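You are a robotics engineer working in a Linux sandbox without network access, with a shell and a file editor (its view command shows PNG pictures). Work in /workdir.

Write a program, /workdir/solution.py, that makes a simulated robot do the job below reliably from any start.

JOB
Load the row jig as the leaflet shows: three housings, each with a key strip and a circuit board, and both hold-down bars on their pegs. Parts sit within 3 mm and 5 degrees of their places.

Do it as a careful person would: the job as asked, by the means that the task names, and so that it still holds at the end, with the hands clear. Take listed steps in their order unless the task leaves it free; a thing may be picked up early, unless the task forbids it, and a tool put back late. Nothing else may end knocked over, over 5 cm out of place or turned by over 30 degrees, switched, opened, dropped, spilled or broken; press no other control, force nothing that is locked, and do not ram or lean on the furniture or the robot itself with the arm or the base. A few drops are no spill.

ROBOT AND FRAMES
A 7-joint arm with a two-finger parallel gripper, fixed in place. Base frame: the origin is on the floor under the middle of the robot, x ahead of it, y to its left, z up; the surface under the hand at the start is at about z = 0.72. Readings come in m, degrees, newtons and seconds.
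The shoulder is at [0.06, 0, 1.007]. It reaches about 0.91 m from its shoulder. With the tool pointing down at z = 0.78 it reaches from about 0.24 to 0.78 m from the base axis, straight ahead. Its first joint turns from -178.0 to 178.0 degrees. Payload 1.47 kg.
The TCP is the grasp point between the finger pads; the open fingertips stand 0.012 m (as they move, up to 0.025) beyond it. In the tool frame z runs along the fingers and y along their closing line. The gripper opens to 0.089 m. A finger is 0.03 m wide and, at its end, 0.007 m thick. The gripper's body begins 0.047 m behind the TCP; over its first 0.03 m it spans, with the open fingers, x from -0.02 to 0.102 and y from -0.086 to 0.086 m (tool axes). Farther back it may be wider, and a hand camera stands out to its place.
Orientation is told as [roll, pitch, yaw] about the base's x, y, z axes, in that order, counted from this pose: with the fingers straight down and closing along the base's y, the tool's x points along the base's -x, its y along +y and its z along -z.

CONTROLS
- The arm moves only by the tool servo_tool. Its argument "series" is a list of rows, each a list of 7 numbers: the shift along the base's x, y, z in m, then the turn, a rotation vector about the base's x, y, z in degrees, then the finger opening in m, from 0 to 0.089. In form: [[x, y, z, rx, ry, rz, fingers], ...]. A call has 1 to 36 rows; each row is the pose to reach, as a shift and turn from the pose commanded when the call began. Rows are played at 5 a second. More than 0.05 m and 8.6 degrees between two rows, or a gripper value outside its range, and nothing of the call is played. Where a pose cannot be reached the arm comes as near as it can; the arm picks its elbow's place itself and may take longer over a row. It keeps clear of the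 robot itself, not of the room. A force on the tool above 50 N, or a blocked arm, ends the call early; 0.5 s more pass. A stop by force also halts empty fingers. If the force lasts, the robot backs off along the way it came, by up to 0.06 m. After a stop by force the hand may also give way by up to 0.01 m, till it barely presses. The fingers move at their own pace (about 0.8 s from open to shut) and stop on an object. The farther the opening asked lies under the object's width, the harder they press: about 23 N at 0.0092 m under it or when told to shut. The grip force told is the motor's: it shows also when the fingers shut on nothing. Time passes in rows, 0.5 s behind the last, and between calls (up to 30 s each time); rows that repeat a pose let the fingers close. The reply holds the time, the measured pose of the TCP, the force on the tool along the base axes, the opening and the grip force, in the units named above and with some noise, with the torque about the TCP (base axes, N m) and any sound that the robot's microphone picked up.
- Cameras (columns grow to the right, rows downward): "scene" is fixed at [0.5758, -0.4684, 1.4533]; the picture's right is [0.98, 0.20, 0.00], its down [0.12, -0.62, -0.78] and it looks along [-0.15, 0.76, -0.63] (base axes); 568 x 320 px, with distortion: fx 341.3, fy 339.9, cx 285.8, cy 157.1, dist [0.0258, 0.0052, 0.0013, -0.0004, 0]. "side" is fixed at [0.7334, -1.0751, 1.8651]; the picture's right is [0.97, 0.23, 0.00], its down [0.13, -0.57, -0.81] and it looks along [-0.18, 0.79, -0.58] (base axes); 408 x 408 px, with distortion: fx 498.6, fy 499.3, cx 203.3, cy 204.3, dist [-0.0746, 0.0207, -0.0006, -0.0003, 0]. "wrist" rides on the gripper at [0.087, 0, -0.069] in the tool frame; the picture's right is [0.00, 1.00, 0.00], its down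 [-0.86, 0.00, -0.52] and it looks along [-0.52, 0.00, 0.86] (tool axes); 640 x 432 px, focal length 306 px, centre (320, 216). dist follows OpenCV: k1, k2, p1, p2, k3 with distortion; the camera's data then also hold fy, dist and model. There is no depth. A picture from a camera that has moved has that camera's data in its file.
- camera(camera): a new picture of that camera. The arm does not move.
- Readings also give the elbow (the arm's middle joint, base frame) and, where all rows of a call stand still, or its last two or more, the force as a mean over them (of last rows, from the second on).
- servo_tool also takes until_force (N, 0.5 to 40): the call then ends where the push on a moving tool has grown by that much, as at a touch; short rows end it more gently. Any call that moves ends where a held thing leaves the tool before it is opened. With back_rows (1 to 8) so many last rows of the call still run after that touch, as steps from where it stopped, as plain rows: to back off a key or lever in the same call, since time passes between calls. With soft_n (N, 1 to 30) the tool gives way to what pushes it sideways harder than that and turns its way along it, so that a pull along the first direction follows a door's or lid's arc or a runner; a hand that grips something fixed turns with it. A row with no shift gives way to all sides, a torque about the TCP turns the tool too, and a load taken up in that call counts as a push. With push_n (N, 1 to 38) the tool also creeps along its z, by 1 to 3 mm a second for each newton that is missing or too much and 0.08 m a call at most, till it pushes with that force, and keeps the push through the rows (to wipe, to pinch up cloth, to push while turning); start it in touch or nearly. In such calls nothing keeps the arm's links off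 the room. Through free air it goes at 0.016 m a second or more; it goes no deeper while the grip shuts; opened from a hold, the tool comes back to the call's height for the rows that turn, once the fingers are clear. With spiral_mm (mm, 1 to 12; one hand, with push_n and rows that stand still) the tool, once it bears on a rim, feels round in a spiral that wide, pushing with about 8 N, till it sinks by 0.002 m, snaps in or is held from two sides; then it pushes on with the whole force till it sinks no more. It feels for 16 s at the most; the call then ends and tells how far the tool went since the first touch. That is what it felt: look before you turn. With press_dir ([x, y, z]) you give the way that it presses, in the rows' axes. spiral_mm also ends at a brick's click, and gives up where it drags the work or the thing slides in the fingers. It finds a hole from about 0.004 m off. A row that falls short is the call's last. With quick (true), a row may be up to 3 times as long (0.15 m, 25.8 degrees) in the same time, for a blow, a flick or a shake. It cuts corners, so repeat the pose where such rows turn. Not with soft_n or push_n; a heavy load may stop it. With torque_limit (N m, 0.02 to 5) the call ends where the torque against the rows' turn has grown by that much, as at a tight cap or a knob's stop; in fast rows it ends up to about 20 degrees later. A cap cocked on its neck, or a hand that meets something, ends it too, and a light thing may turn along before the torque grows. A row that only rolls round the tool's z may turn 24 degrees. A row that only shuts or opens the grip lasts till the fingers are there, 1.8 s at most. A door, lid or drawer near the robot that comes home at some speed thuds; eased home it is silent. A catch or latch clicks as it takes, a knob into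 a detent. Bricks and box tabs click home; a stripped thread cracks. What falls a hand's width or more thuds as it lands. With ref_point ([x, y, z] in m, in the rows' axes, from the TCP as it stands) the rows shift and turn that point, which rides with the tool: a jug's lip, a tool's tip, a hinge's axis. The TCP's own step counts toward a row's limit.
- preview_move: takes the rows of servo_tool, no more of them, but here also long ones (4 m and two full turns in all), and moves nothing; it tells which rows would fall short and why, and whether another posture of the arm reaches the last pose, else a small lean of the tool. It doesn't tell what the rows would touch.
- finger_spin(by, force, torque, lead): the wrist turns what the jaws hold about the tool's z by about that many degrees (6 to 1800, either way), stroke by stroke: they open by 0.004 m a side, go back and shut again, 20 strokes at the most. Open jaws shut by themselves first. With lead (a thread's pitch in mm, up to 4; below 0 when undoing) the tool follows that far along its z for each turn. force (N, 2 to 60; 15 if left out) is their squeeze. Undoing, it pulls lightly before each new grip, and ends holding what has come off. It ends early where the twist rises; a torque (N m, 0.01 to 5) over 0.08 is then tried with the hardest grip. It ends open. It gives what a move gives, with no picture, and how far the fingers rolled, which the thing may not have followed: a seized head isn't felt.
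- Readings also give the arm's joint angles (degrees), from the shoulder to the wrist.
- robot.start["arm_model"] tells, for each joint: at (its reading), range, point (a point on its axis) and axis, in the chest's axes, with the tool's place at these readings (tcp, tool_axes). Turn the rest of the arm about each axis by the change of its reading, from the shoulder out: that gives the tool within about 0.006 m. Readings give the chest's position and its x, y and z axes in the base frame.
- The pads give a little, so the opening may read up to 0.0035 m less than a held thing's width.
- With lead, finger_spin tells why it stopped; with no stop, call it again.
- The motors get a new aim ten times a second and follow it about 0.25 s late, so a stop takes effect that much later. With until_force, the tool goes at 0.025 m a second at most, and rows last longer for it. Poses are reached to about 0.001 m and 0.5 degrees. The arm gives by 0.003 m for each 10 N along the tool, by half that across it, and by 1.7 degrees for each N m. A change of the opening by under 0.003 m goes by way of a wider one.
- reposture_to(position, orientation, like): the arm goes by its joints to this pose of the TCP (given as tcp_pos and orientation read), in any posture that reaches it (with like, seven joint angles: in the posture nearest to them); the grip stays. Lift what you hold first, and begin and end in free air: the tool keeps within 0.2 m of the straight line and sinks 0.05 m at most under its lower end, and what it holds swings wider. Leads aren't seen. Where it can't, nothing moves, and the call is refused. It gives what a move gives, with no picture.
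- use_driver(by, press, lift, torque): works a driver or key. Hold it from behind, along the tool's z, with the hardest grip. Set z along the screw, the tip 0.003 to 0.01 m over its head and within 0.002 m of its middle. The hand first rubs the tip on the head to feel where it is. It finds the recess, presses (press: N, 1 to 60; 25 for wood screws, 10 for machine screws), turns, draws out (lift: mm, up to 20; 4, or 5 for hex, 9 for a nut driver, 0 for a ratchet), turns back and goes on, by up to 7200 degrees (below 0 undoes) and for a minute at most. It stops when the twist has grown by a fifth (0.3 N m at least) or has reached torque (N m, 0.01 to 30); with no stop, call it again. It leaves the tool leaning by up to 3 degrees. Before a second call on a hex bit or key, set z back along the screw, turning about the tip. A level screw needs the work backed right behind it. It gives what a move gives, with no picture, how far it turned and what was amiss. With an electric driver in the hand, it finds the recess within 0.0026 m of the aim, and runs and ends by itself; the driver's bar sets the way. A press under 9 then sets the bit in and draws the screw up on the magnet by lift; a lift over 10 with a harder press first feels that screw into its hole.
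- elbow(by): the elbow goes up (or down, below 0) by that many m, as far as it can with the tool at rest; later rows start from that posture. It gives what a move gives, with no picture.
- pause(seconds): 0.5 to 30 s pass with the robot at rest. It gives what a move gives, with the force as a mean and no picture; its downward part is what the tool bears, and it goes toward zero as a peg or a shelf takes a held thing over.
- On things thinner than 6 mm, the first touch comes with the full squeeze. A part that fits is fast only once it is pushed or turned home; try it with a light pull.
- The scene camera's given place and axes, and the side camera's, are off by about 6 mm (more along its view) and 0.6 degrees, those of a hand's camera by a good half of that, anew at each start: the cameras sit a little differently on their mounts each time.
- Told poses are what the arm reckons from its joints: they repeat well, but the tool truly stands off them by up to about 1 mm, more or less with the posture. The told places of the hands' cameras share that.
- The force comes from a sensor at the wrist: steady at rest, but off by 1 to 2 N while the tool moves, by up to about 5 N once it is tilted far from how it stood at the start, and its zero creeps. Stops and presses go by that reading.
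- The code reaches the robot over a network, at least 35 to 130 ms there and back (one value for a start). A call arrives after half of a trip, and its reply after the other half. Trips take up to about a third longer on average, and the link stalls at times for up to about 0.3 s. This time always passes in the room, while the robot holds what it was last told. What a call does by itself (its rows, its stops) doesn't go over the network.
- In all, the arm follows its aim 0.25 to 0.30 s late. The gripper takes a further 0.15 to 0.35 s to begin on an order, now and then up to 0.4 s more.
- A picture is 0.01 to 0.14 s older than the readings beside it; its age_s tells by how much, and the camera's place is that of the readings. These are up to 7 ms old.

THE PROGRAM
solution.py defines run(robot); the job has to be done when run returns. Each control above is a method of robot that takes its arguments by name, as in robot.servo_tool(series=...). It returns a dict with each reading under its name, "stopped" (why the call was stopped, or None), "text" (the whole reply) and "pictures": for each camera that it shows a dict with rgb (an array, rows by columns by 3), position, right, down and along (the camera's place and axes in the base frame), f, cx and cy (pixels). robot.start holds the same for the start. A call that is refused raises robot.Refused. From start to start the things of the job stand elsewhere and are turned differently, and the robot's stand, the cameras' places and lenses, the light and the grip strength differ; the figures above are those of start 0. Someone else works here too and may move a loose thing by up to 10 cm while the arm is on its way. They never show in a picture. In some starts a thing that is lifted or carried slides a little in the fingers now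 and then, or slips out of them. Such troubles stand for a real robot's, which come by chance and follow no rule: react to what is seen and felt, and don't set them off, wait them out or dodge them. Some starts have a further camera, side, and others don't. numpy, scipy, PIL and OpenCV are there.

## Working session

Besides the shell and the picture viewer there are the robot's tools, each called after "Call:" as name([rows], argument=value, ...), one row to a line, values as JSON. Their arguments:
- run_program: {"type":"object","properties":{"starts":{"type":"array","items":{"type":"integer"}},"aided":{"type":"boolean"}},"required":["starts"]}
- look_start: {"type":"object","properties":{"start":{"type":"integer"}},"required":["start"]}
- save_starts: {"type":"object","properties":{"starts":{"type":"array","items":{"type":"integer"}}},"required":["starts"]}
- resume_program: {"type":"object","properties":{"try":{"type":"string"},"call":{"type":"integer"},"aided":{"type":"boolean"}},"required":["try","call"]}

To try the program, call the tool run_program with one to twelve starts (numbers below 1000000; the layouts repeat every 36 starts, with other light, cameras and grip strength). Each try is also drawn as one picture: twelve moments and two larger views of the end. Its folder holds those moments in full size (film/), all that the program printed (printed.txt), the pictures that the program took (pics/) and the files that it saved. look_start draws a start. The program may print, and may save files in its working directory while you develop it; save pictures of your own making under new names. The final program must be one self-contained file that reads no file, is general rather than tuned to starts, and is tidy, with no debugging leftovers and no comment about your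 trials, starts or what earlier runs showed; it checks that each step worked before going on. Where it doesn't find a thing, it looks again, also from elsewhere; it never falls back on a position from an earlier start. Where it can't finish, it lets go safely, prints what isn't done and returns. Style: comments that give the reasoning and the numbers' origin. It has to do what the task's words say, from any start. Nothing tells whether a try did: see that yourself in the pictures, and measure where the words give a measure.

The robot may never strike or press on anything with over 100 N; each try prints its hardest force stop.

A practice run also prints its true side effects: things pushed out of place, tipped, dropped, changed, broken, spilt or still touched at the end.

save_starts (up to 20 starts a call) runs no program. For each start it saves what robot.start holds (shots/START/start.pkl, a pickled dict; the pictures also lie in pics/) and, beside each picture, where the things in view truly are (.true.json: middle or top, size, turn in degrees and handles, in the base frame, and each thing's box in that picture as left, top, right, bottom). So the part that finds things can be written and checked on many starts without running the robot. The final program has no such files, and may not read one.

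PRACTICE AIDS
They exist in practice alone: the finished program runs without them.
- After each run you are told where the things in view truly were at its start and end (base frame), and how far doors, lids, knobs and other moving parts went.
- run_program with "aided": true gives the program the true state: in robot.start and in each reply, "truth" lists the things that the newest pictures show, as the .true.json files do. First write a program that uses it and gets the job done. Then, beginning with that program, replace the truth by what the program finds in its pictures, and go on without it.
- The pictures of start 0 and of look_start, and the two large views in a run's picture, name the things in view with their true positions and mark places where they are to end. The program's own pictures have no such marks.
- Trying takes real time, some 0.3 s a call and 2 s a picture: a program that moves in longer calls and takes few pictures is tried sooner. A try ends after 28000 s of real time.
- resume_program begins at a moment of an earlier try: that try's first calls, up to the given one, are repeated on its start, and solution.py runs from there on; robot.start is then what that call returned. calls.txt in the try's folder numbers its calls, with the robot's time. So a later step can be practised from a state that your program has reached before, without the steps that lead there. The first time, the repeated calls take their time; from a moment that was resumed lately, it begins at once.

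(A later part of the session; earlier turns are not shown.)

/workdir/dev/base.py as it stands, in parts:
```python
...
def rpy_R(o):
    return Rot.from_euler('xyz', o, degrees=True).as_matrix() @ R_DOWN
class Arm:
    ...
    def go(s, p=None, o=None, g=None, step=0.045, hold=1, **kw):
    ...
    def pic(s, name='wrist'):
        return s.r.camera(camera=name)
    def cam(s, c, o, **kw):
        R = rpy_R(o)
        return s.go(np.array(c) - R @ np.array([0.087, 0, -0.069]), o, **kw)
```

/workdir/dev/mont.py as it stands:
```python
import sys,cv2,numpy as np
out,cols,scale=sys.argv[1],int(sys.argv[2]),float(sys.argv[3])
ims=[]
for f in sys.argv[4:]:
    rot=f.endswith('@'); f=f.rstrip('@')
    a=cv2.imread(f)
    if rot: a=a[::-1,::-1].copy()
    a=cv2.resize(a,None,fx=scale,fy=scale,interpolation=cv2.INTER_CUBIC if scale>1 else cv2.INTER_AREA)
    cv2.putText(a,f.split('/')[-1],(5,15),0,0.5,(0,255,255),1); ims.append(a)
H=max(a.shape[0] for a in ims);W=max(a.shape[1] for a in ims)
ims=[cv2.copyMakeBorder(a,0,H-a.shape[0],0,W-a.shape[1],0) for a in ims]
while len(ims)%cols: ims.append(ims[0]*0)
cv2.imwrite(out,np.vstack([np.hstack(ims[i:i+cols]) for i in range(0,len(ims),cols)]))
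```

View /workdir/runs/004_start4/film.png

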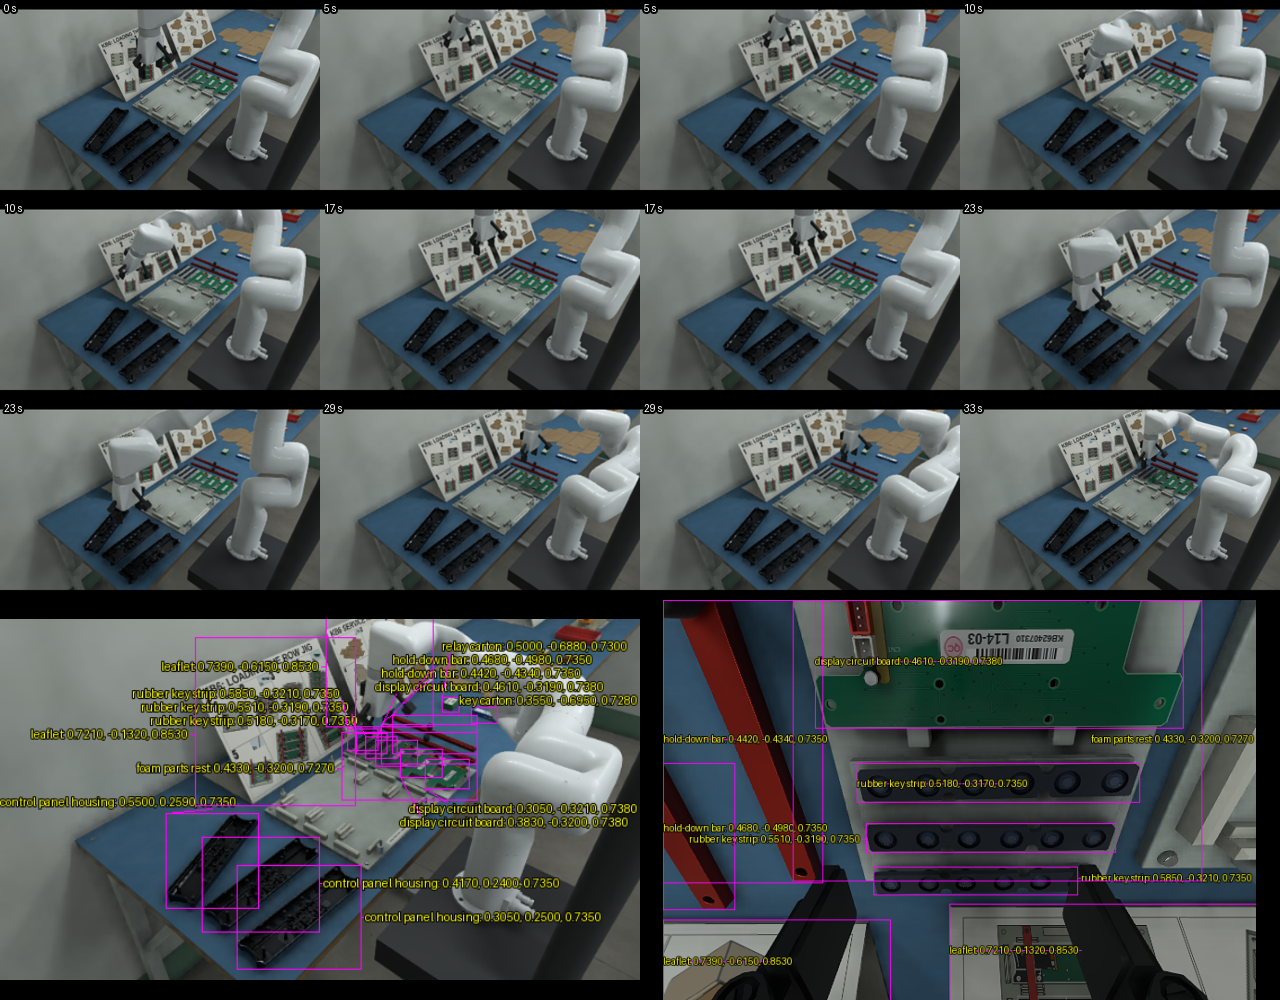

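```bash
cd /workdir/runs/004_start4/pics; python3 /workdir/dev/mont.py /workdir/view/a.png 2 1.4 003_wrist.png@ 006_wrist.png@ 008_wrist.png@ 010_wrist.png@;  python3 /workdir/dev/mont.py /workdir/view/b.png 2 1.4 013_wrist.png@ 015_wrist.png@ 017_wrist.png@ 019_wrist.png@
```

```text
(no output)
```

View /workdir/view/a.png

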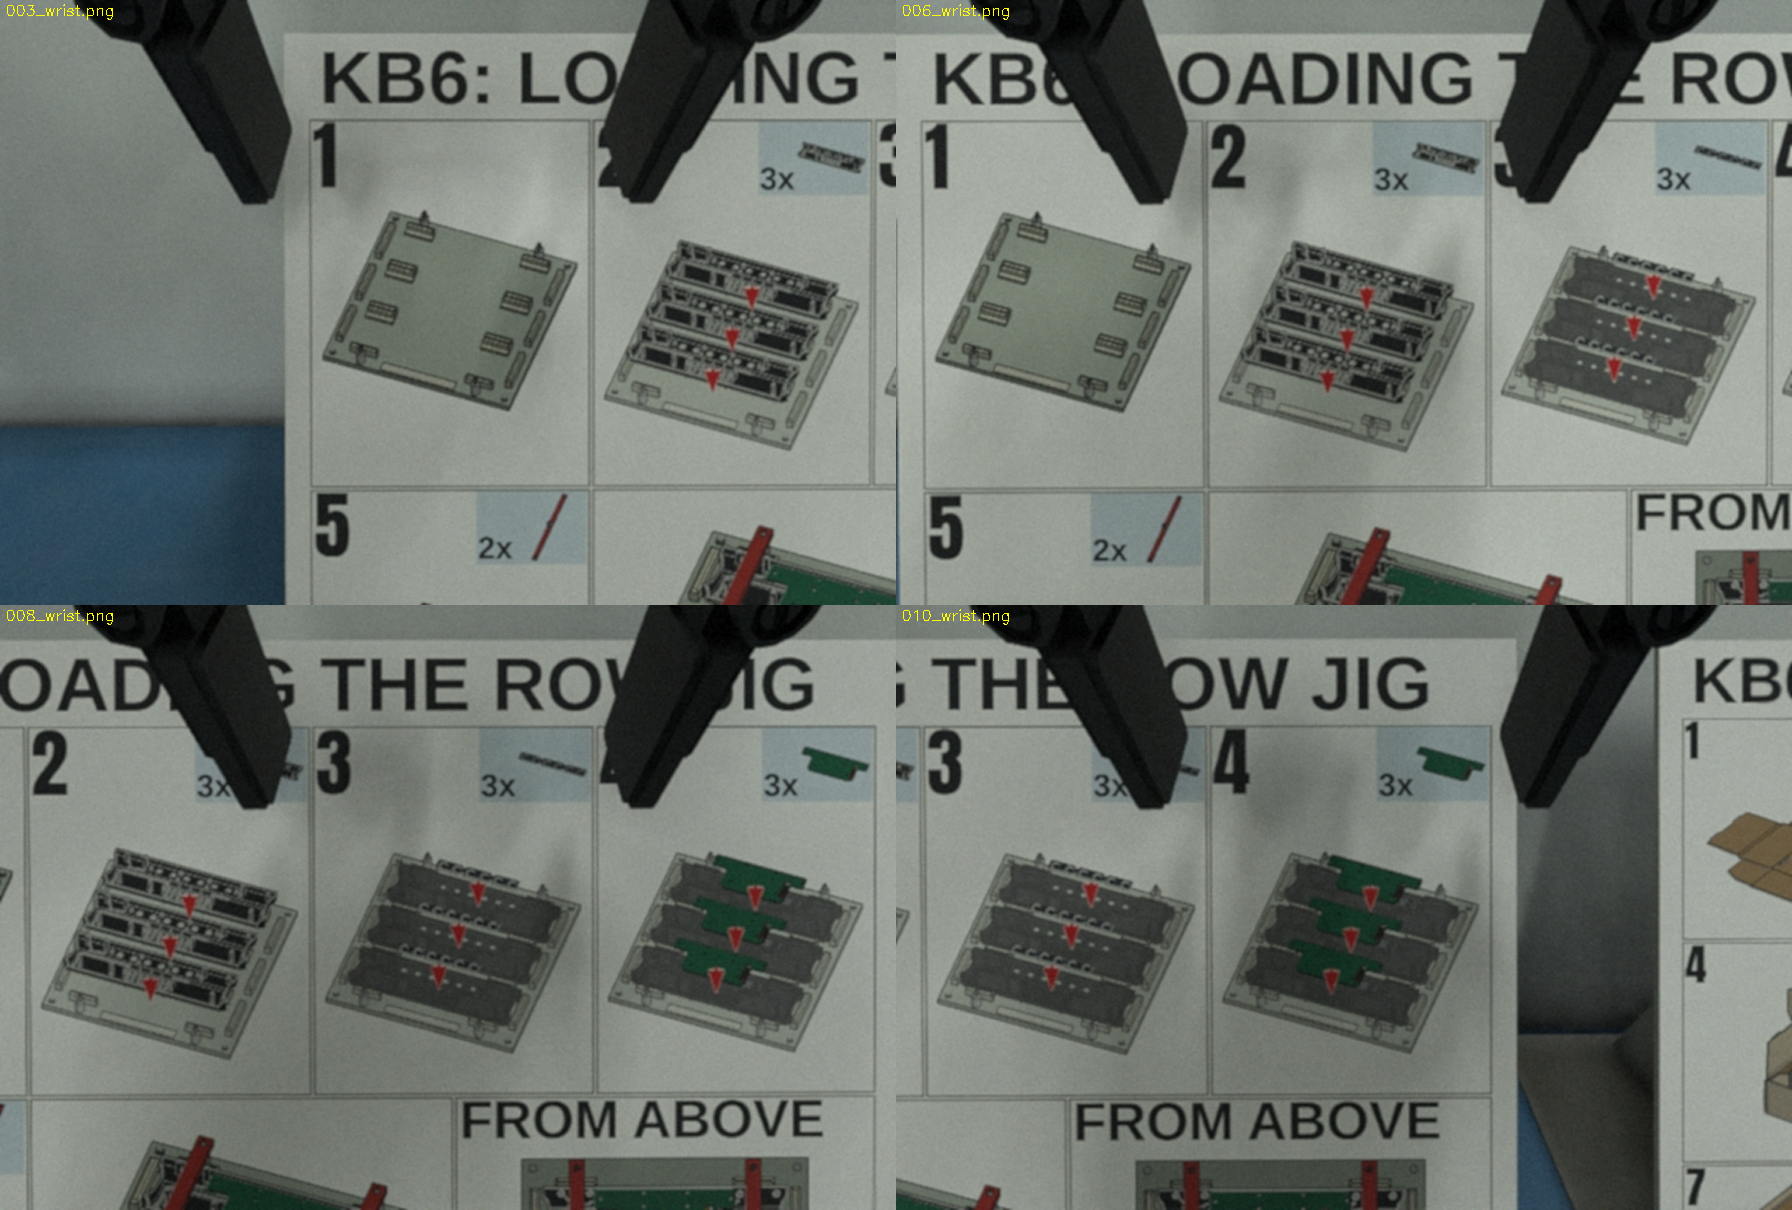

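View /workdir/view/b.png

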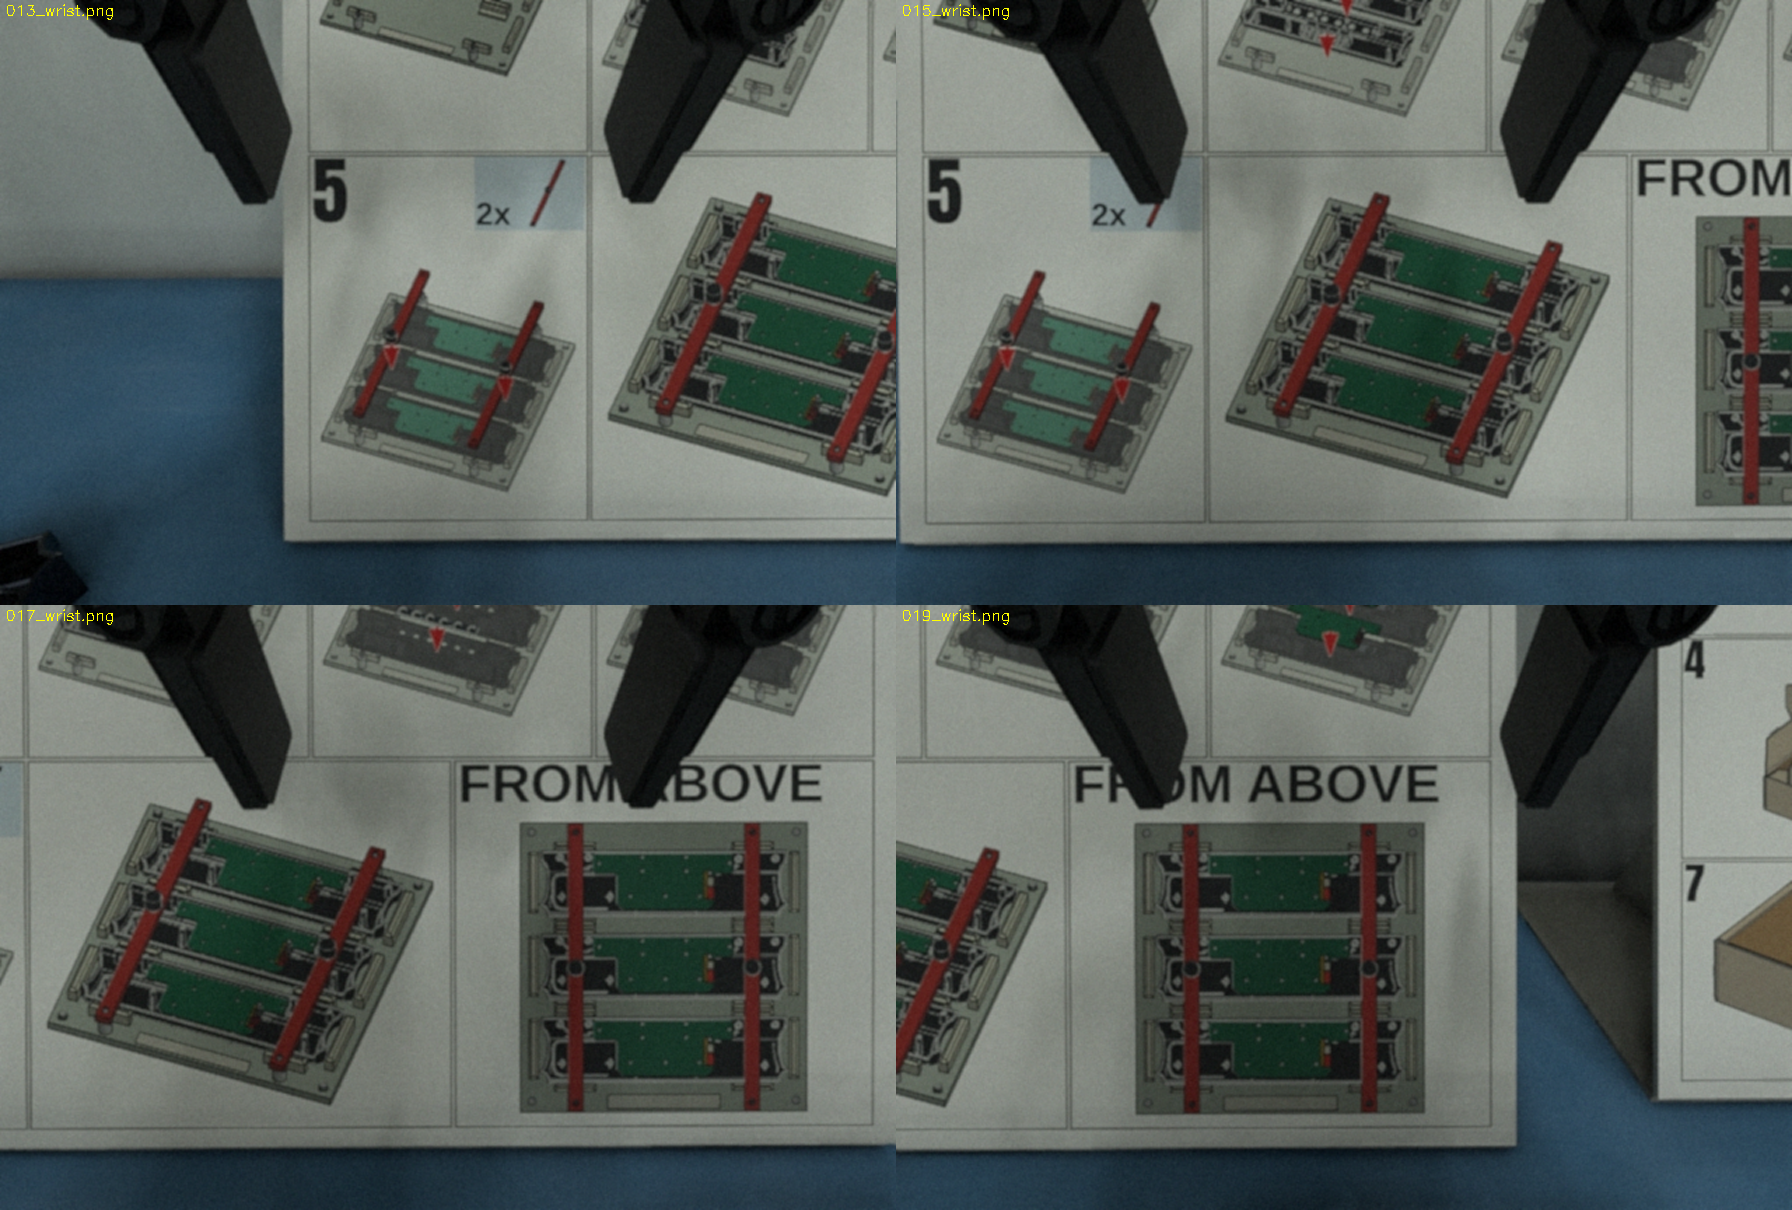

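```bash
cd /workdir/runs/004_start4/pics; python3 /workdir/dev/mont.py /workdir/view/a.png 2 1.4 023_wrist.png@ 025_wrist.png@ 028_wrist.png@ 030_wrist.png@;  python3 /workdir/dev/mont.py /workdir/view/b.png 2 1.4 034_wrist.png@ 036_wrist.png@ 038_wrist.png@ 040_wrist.png@
```

```text
(no output)
```

View /workdir/view/a.png

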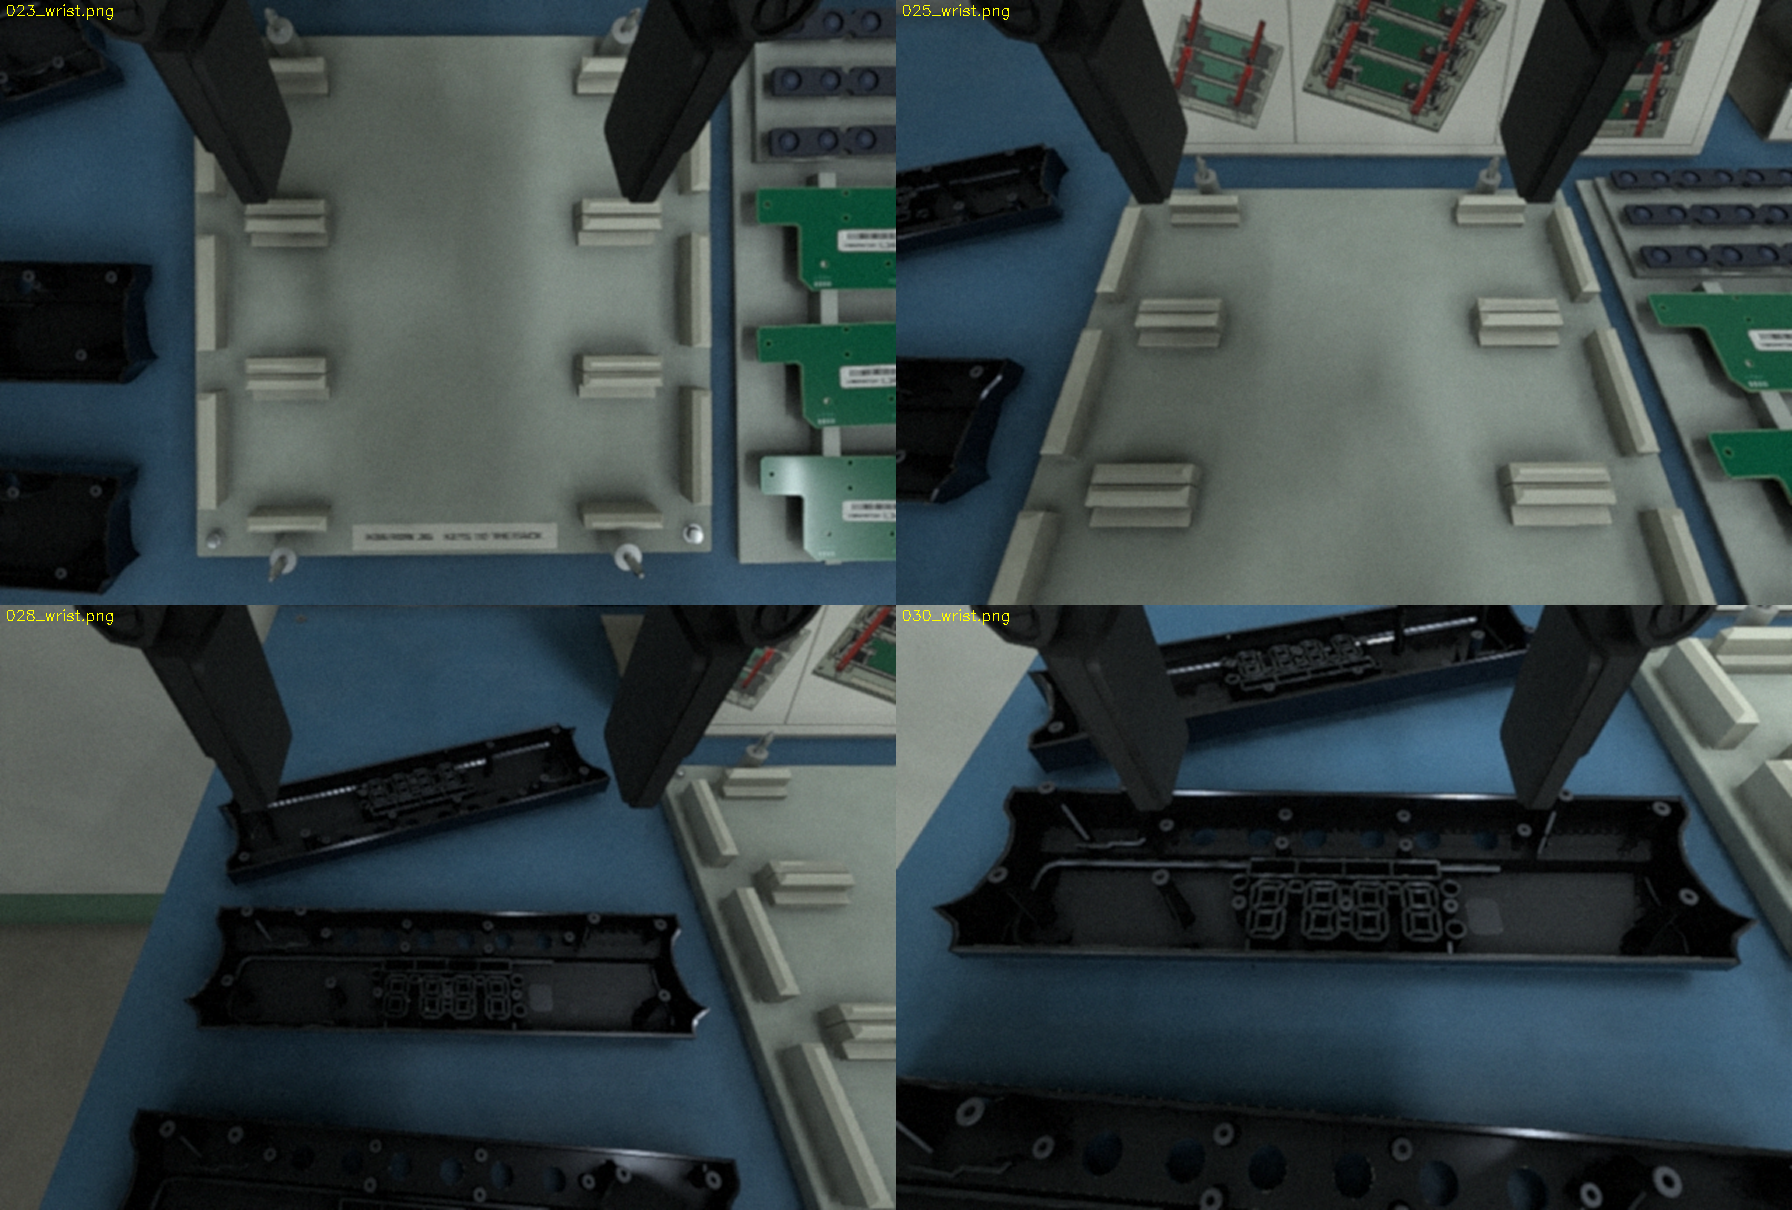

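View /workdir/view/b.png

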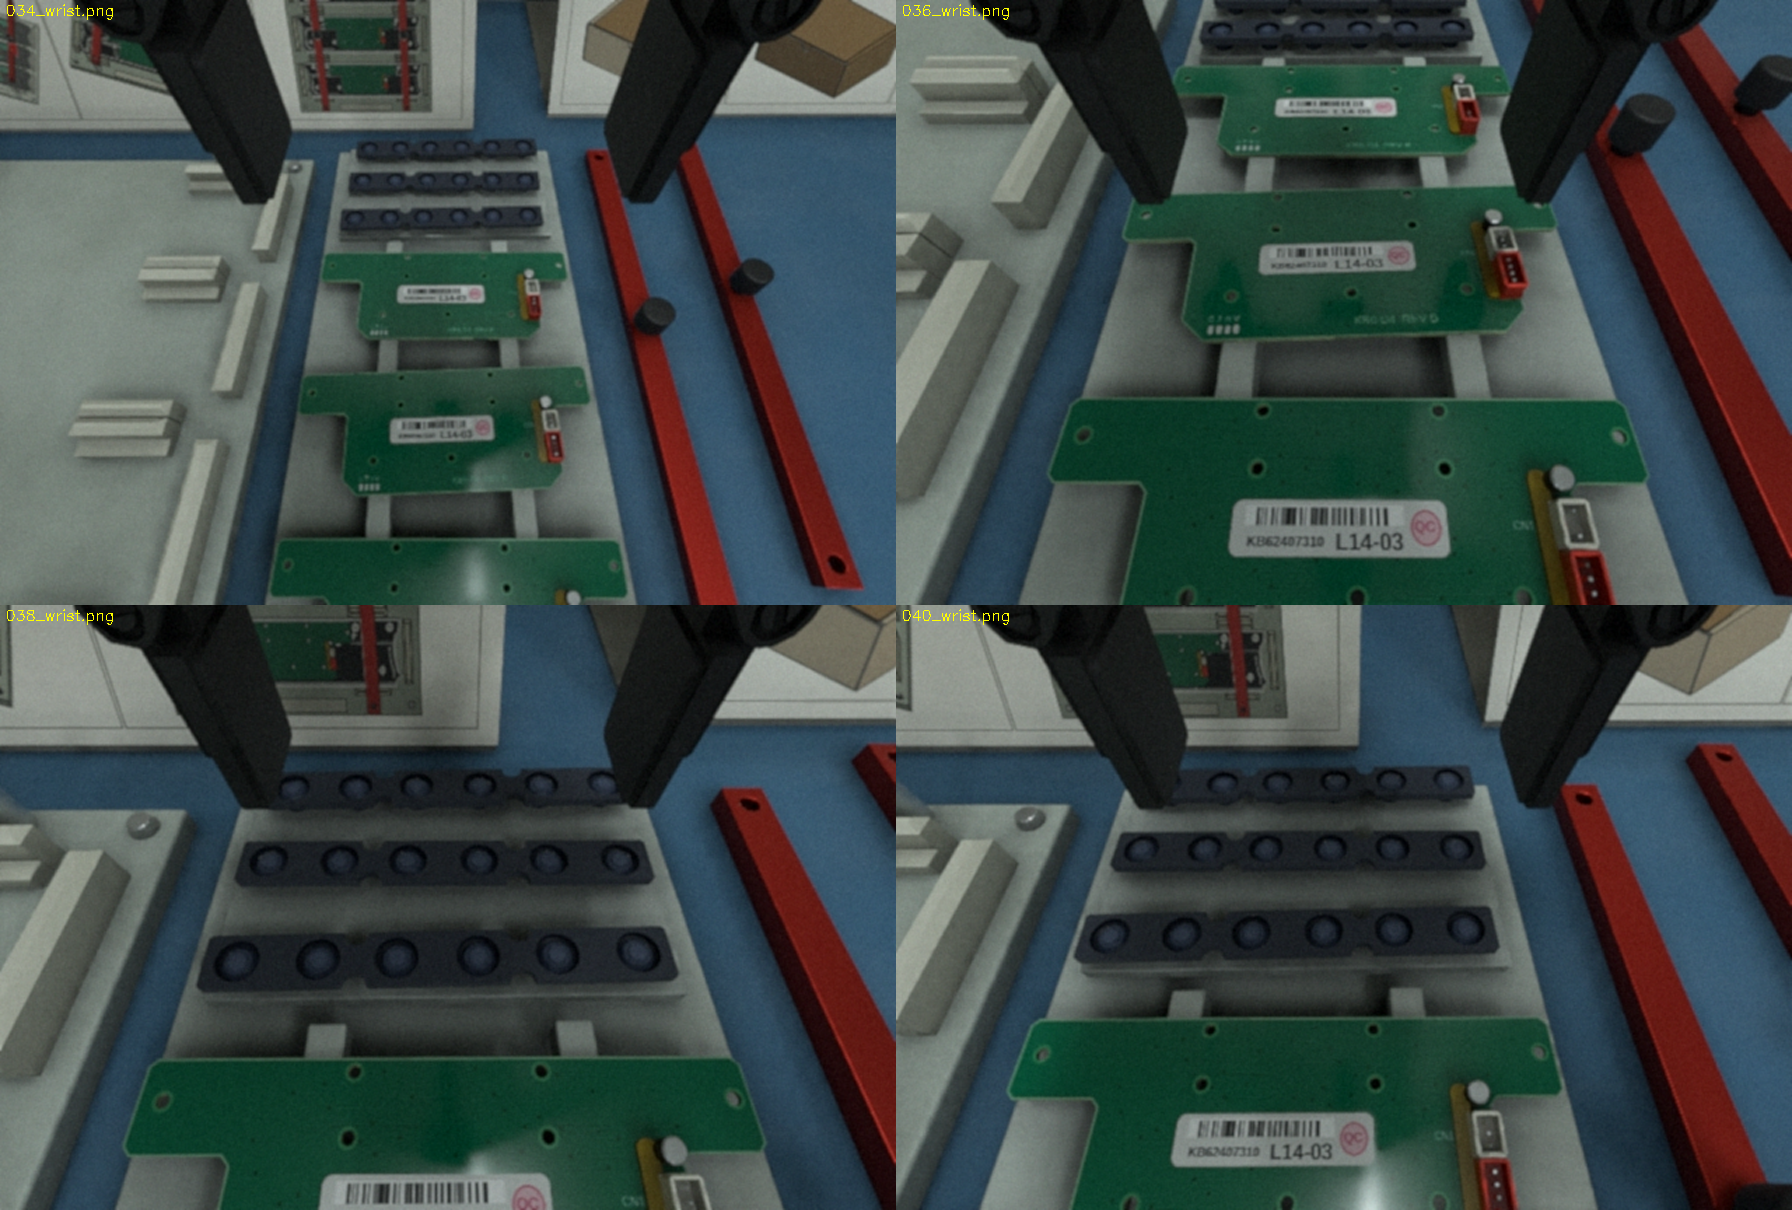

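```bash
cd /workdir; cat >> dev/base.py <<'EOF'
    def fk(s, q):
        m = s.r.start['arm_model']
        R = np.eye(3); t = np.zeros(3)
        for a, at, pt, ax in zip(q, m['at'], m['point'], m['axis']):
            ax = np.array(ax) / np.linalg.norm(ax)
            Rj = Rot.from_rotvec(ax * np.radians(a - at)).as_matrix()
            t = t + R @ (np.array(pt) - Rj @ np.array(pt)); R = R @ Rj
        return R @ np.array(m['tcp']) + t + np.array(s.r.start['chest position']), R @ np.array(m['tool_axes']).T
    def ik(s, p, R):
        from scipy.optimize import least_squares
        az = np.degrees(np.arctan2(p[1], p[0])); yx = np.degrees(np.arctan2(R[1, 0], R[0, 0]))
        q0 = np.array([az, 0, 0, 110, 0, 70, (az - yx + 180) % 360 - 180])
        def res(q):
            pp, RR = s.fk(q)
            return np.r_[(pp - p) * 1000, Rot.from_matrix(RR @ R.T).as_rotvec(degrees=True), q[2] * 0.01]
        return least_squares(res, q0).x
    def post(s, p, o):
        q = s.ik(np.array(p), rpy_R(o))
        s.last = s.r.reposture_to(position=[float(v) for v in p], orientation=[float(v) for v in o], like=[float(v) for v in q])
        s.p = np.array(s.last['tcp_pos']); s.R = rpy_R(s.last['orientation'])
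        print('post', p, o, np.round(q), '->', s.last['text'])
    def look(s, target, yaw, tilt, dist, ang=0):
        # camera sees target at `dist`; tilt = angle of the ray from the vertical, ang = ray's angle above picture centre
        o = [0, 31 - ang - tilt, yaw]
        R = rpy_R(o)
        a = np.radians(31 - ang)
        d = R @ np.array([-np.sin(a), 0, np.cos(a)])
        s.cam(np.array(target) - d * dist, o); return s.pic()
EOF
cat > dev/e2.py <<'EOF'
def run(robot):
    a = Arm(robot)
    a.go([0.42, -0.2, 1.0], [0, 0, 0])
    a.post([0.42, -0.07, 0.95], [0, 0, 90])
    J = [0.42, -0.075, 0.735]
    a.look(J, 90, 15, 0.30, 10)
    a.look(J, 135, 15, 0.30, 10)
    a.look(J, 180, 15, 0.30, 10)
    a.look(J, -135, 15, 0.30, 10)
    a.look(J, -90, 15, 0.30, 10)
    a.look(J, -90, 40, 0.27, 0)
    # tray
    for x in (0.37, 0.52):
        T = [x, -0.332, 0.738]
        a.look(T, -90, 0, 0.16, 5)
        a.look(T, -90, 45, 0.16, 0)
    a.go([0.42, -0.33, 0.92], [0, 0, -90])
    a.go([0.42, -0.33, 0.92], [0, 0, 180])
    a.look([0.37, -0.332, 0.738], 180, 0, 0.16, 5)
    a.look([0.37, -0.332, 0.738], 180, 50, 0.18, 0)
    a.go([0.42, -0.33, 0.92], [0, 0, 90])
    for x in (0.37, 0.52):
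        T = [x, -0.332, 0.738]
        a.look(T, 90, 0, 0.16, 5)
        a.look(T, 90, 45, 0.16, 0)
    a.look([0.415, -0.52, 0.73], 90, 10, 0.22, 10)
    a.look([0.415, -0.52, 0.73], 90, 55, 0.18, 0)
    a.go([0.42, -0.2, 0.92], [0, 0, 90])
    # jig close
    for T in ([0.29, 0.02, 0.74], [0.38, 0.02, 0.74], [0.55, 0.02, 0.74]):
        a.look(T, 90, 55, 0.15, 0)
        a.look(T, 90, 5, 0.14, 10)
    a.go([0.42, 0.2, 0.92], [0, 0, 90])
    for y in (0.17, 0.24, 0.31):
        a.look([0.434, y, 0.735], 90, 5, 0.125, 20)
    a.look([0.434, 0.24, 0.735], 90, 45, 0.15, 0)
    a.go([0.43, 0.24, 0.90], [0, 0, 180])
    for y in (0.17, 0.24, 0.31):
        a.look([0.434, y, 0.735], 180, 5, 0.125, 20)
    a.look([0.434, 0.24, 0.735], 180, 35, 0.15, 0)
    a.look([0.434, 0.24, 0.735], 180, 55, 0.17, 0)
    a.go([0.43, 0.24, 0.90], [0, 0, -90])
    for y in (0.17, 0.24, 0.31):
        a.look([0.434, y, 0.735], -90, 5, 0.125, 20)
    a.look([0.434, 0.24, 0.735], -90, 45, 0.15, 0)
    a.look([0.434, 0.36, 0.735], -90, 70, 0.18, 0)
    a.go([0.43, 0.24, 0.90], [0, 0, -90])
    a.go([0.43, 0.24, 0.90], [0, 0, 0])
    for y in (0.17, 0.24, 0.31):
        a.look([0.434, y, 0.735], 0, 5, 0.125, 20)
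    a.look([0.434, 0.24, 0.735], 0, 35, 0.15, 0)
    a.look([0.434, 0.24, 0.735], 0, 55, 0.17, 0)
    a.go([0.43, 0.24, 0.95], [0, 0, 0])
EOF
cat dev/base.py dev/e2.py > solution.py
```

```text
(no output)
```

Call:
run_program(starts=[11])

```text
start 11: the program ran to its end; ended at 116 s after 98 calls; force stops 0; side effects: none; picture: runs/005_start11/film.png
truly, at the start (base frame, m): control panel housing middle [0.316, 0.264, 0.735], turned -97.0 degrees; rubber key strip middle [0.505, -0.331, 0.735], turned -89.0 degrees; display circuit board middle [0.292, -0.332, 0.738], turned -91.0 degrees; control panel housing middle [0.434, 0.239, 0.735], turned -92.0 degrees; rubber key strip middle [0.538, -0.333, 0.735], turned -90.0 degrees; display circuit board middle [0.37, -0.332, 0.738], turned -89.0 degrees; control panel housing middle [0.535, 0.263, 0.735], turned 93.0 degrees; rubber key strip middle [0.572, -0.335, 0.735], turned -90.0 degrees; display circuit board middle [0.448, -0.332, 0.738], turned -91.0 degrees; hold-down bar middle [0.415, -0.479, 0.735], turned -80.0 degrees; hold-down bar middle [0.413, -0.562, 0.735], turned 92.0 degrees; foam parts rest middle [0.42, -0.333, 0.727], turned -90.0 degrees
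truly, at the end (base frame, m): control panel housing middle [0.316, 0.264, 0.735], turned -97.0 degrees; rubber key strip middle [0.505, -0.331, 0.735], turned -89.0 degrees; display circuit board middle [0.292, -0.332, 0.738], turned -91.0 degrees; control panel housing middle [0.434, 0.239, 0.735], turned -92.0 degrees; rubber key strip middle [0.538, -0.333, 0.735], turned -90.0 degrees; display circuit board middle [0.37, -0.332, 0.738], turned -89.0 degrees; control panel housing middle [0.535, 0.263, 0.735], turned 93.0 degrees; rubber key strip middle [0.572, -0.335, 0.735], turned -90.0 degrees; display circuit board middle [0.448, -0.332, 0.738], turned -91.0 degrees; hold-down bar middle [0.415, -0.479, 0.735], turned -80.0 degrees; hold-down bar middle [0.413, -0.562, 0.735], turned 92.0 degrees
truly, parts that move: mailer left inner wall turns from 90 (shut) to 0 (open) degrees: 0 at the start, 0 to 0 on the way, 0 at the end; mailer left wall top turns from 90 (shut) to 0 (open) degrees: 0 at the start, 0 to 0 on the way, 0 at the end
  0.8049] [0, -24, 180] 0.089 -> [0.4655, 0.2542, 0.8141] [0.3, -18.5, -179.9] 0.0889 [0.4, 0.1, -0.9] [87.9, 78.3, -90.6, 102.1, 73.5, 105.9, -14.8] None []
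go [0.43 0.24 0.9 ] [0, 0, -90] 0.089 -> [0.4292, 0.2539, 0.9091] [0.3, 5.7, -90.2] 0.0889 [0.2, 0.3, -0.5] [112.4, 68.4, -104.6, 124.4, 69.8, 90.3, -104.4] None []
go [0.434  0.1016 0.7818] [0, 6, -90] 0.089 -> [0.4334, 0.1159, 0.7904] [-0.1, 11.6, -90.2] 0.0889 [0.4, 0.4, -0.4] [98.1, 67.4, -91.0, 140.4, 83.3, 81.1, -132.0] None []
go [0.434  0.1716 0.7818] [0, 6, -90] 0.089 -> [0.4332, 0.1856, 0.7905] [0.3, 11.8, -90.0] 0.0889 [0.3, 0.2, -0.4] [105.1, 68.5, -89.7, 137.1, 85.7, 80.1, -122.2] None []
go [0.434  0.2416 0.7818] [0, 6, -90] 0.089 -> [0.4343, 0.2548, 0.7907] [0.3, 11.8, -90.1] 0.0889 [0.5, 0.0, -0.7] [108.7, 69.6, -87.7, 131.0, 87.1, 79.1, -112.5] None []
go [0.434  0.245  0.7952] [0, -14, -90] 0.089 -> [0.4339, 0.2586, 0.8044] [0.3, -8.5, -90.1] 0.0889 [-0.3, 0.0, -0.1] [110.8, 77.4, -89.9, 120.7, 70.7, 81.9, -98.2] None []
go [0.434  0.4181 0.7977] [0, -39, -90] 0.089 -> [0.4339, 0.4312, 0.8066] [0.3, -33.4, -90.2] 0.0889 [-1.2, 0.1, 0.5] [89.5, 84.6, -85.1, 58.0, 53.7, 105.6, -61.9] None []
go [0.43 0.24 0.9 ] [0, 0, -90] 0.089 -> [0.4294, 0.2546, 0.9089] [0.1, 5.5, -90.2] 0.0889 [0.2, -0.1, -0.4] [113.3, 64.7, -103.3, 124.2, 67.3, 87.3, -103.1] None []
go [0.43 0.24 0.9 ] [0, 0, 0] 0.089 -> [0.4297, 0.2546, 0.909] [0.4, 5.9, -0.1] 0.0889 [0.3, 0.3, -0.3] [111.7, 33.6, -89.0, 119.7, 38.5, 71.0, -175.3] None []
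go [0.5024 0.17   0.7818] [0, 6, 0] 0.089 -> [0.502, 0.1828, 0.7914] [0.2, 11.4, -0.1] 0.0889 [0.0, 0.1, -0.5] [51.2, 27.7, -32.8, 114.5, 23.1, 55.1, -175.3] None []
go [0.5024 0.24   0.7818] [0, 6, 0] 0.089 -> [0.5022, 0.2536, 0.7909] [0.2, 11.4, -0.1] 0.0889 [0.0, -0.3, -0.6] [53.1, 31.6, -28.4, 107.2, 23.7, 57.3, -168.1] None []
go [0.5024 0.31   0.7818] [0, 6, 0] 0.089 -> [0.5018, 0.3234, 0.7904] [0.2, 11.4, -0.1] 0.0889 [0.1, 0.0, -0.4] [55.6, 37.3, -26.1, 97.5, 25.2, 60.7, -161.9] None []
go [0.4396 0.24   0.7951] [0, -4, 0] 0.089 -> [0.4392, 0.2532, 0.8039] [0.2, 1.8, -0.1] 0.0889 [0.2, 0.1, -0.2] [67.9, 16.2, -34.6, 129.4, 16.2, 39.6, -158.4] None []
go [0.4023 0.24   0.8049] [0, -24, 0] 0.089 -> [0.4014, 0.2532, 0.8141] [0.2, -18.4, 0.0] 0.0889 [0.0, 0.5, 0.5] [86.0, 2.6, -48.5, 148.6, -31.9, 17.3, -112.6] None []
go [0.43 0.24 0.95] [0, 0, 0] 0.089 -> [0.4296, 0.253, 0.9587] [0.0, 5.6, 0.0] 0.0889 [-0.2, -0.1, -0.4] [82.4, 0.1, -49.5, 117.4, 3.4, 67.3, -148.5] None []
```

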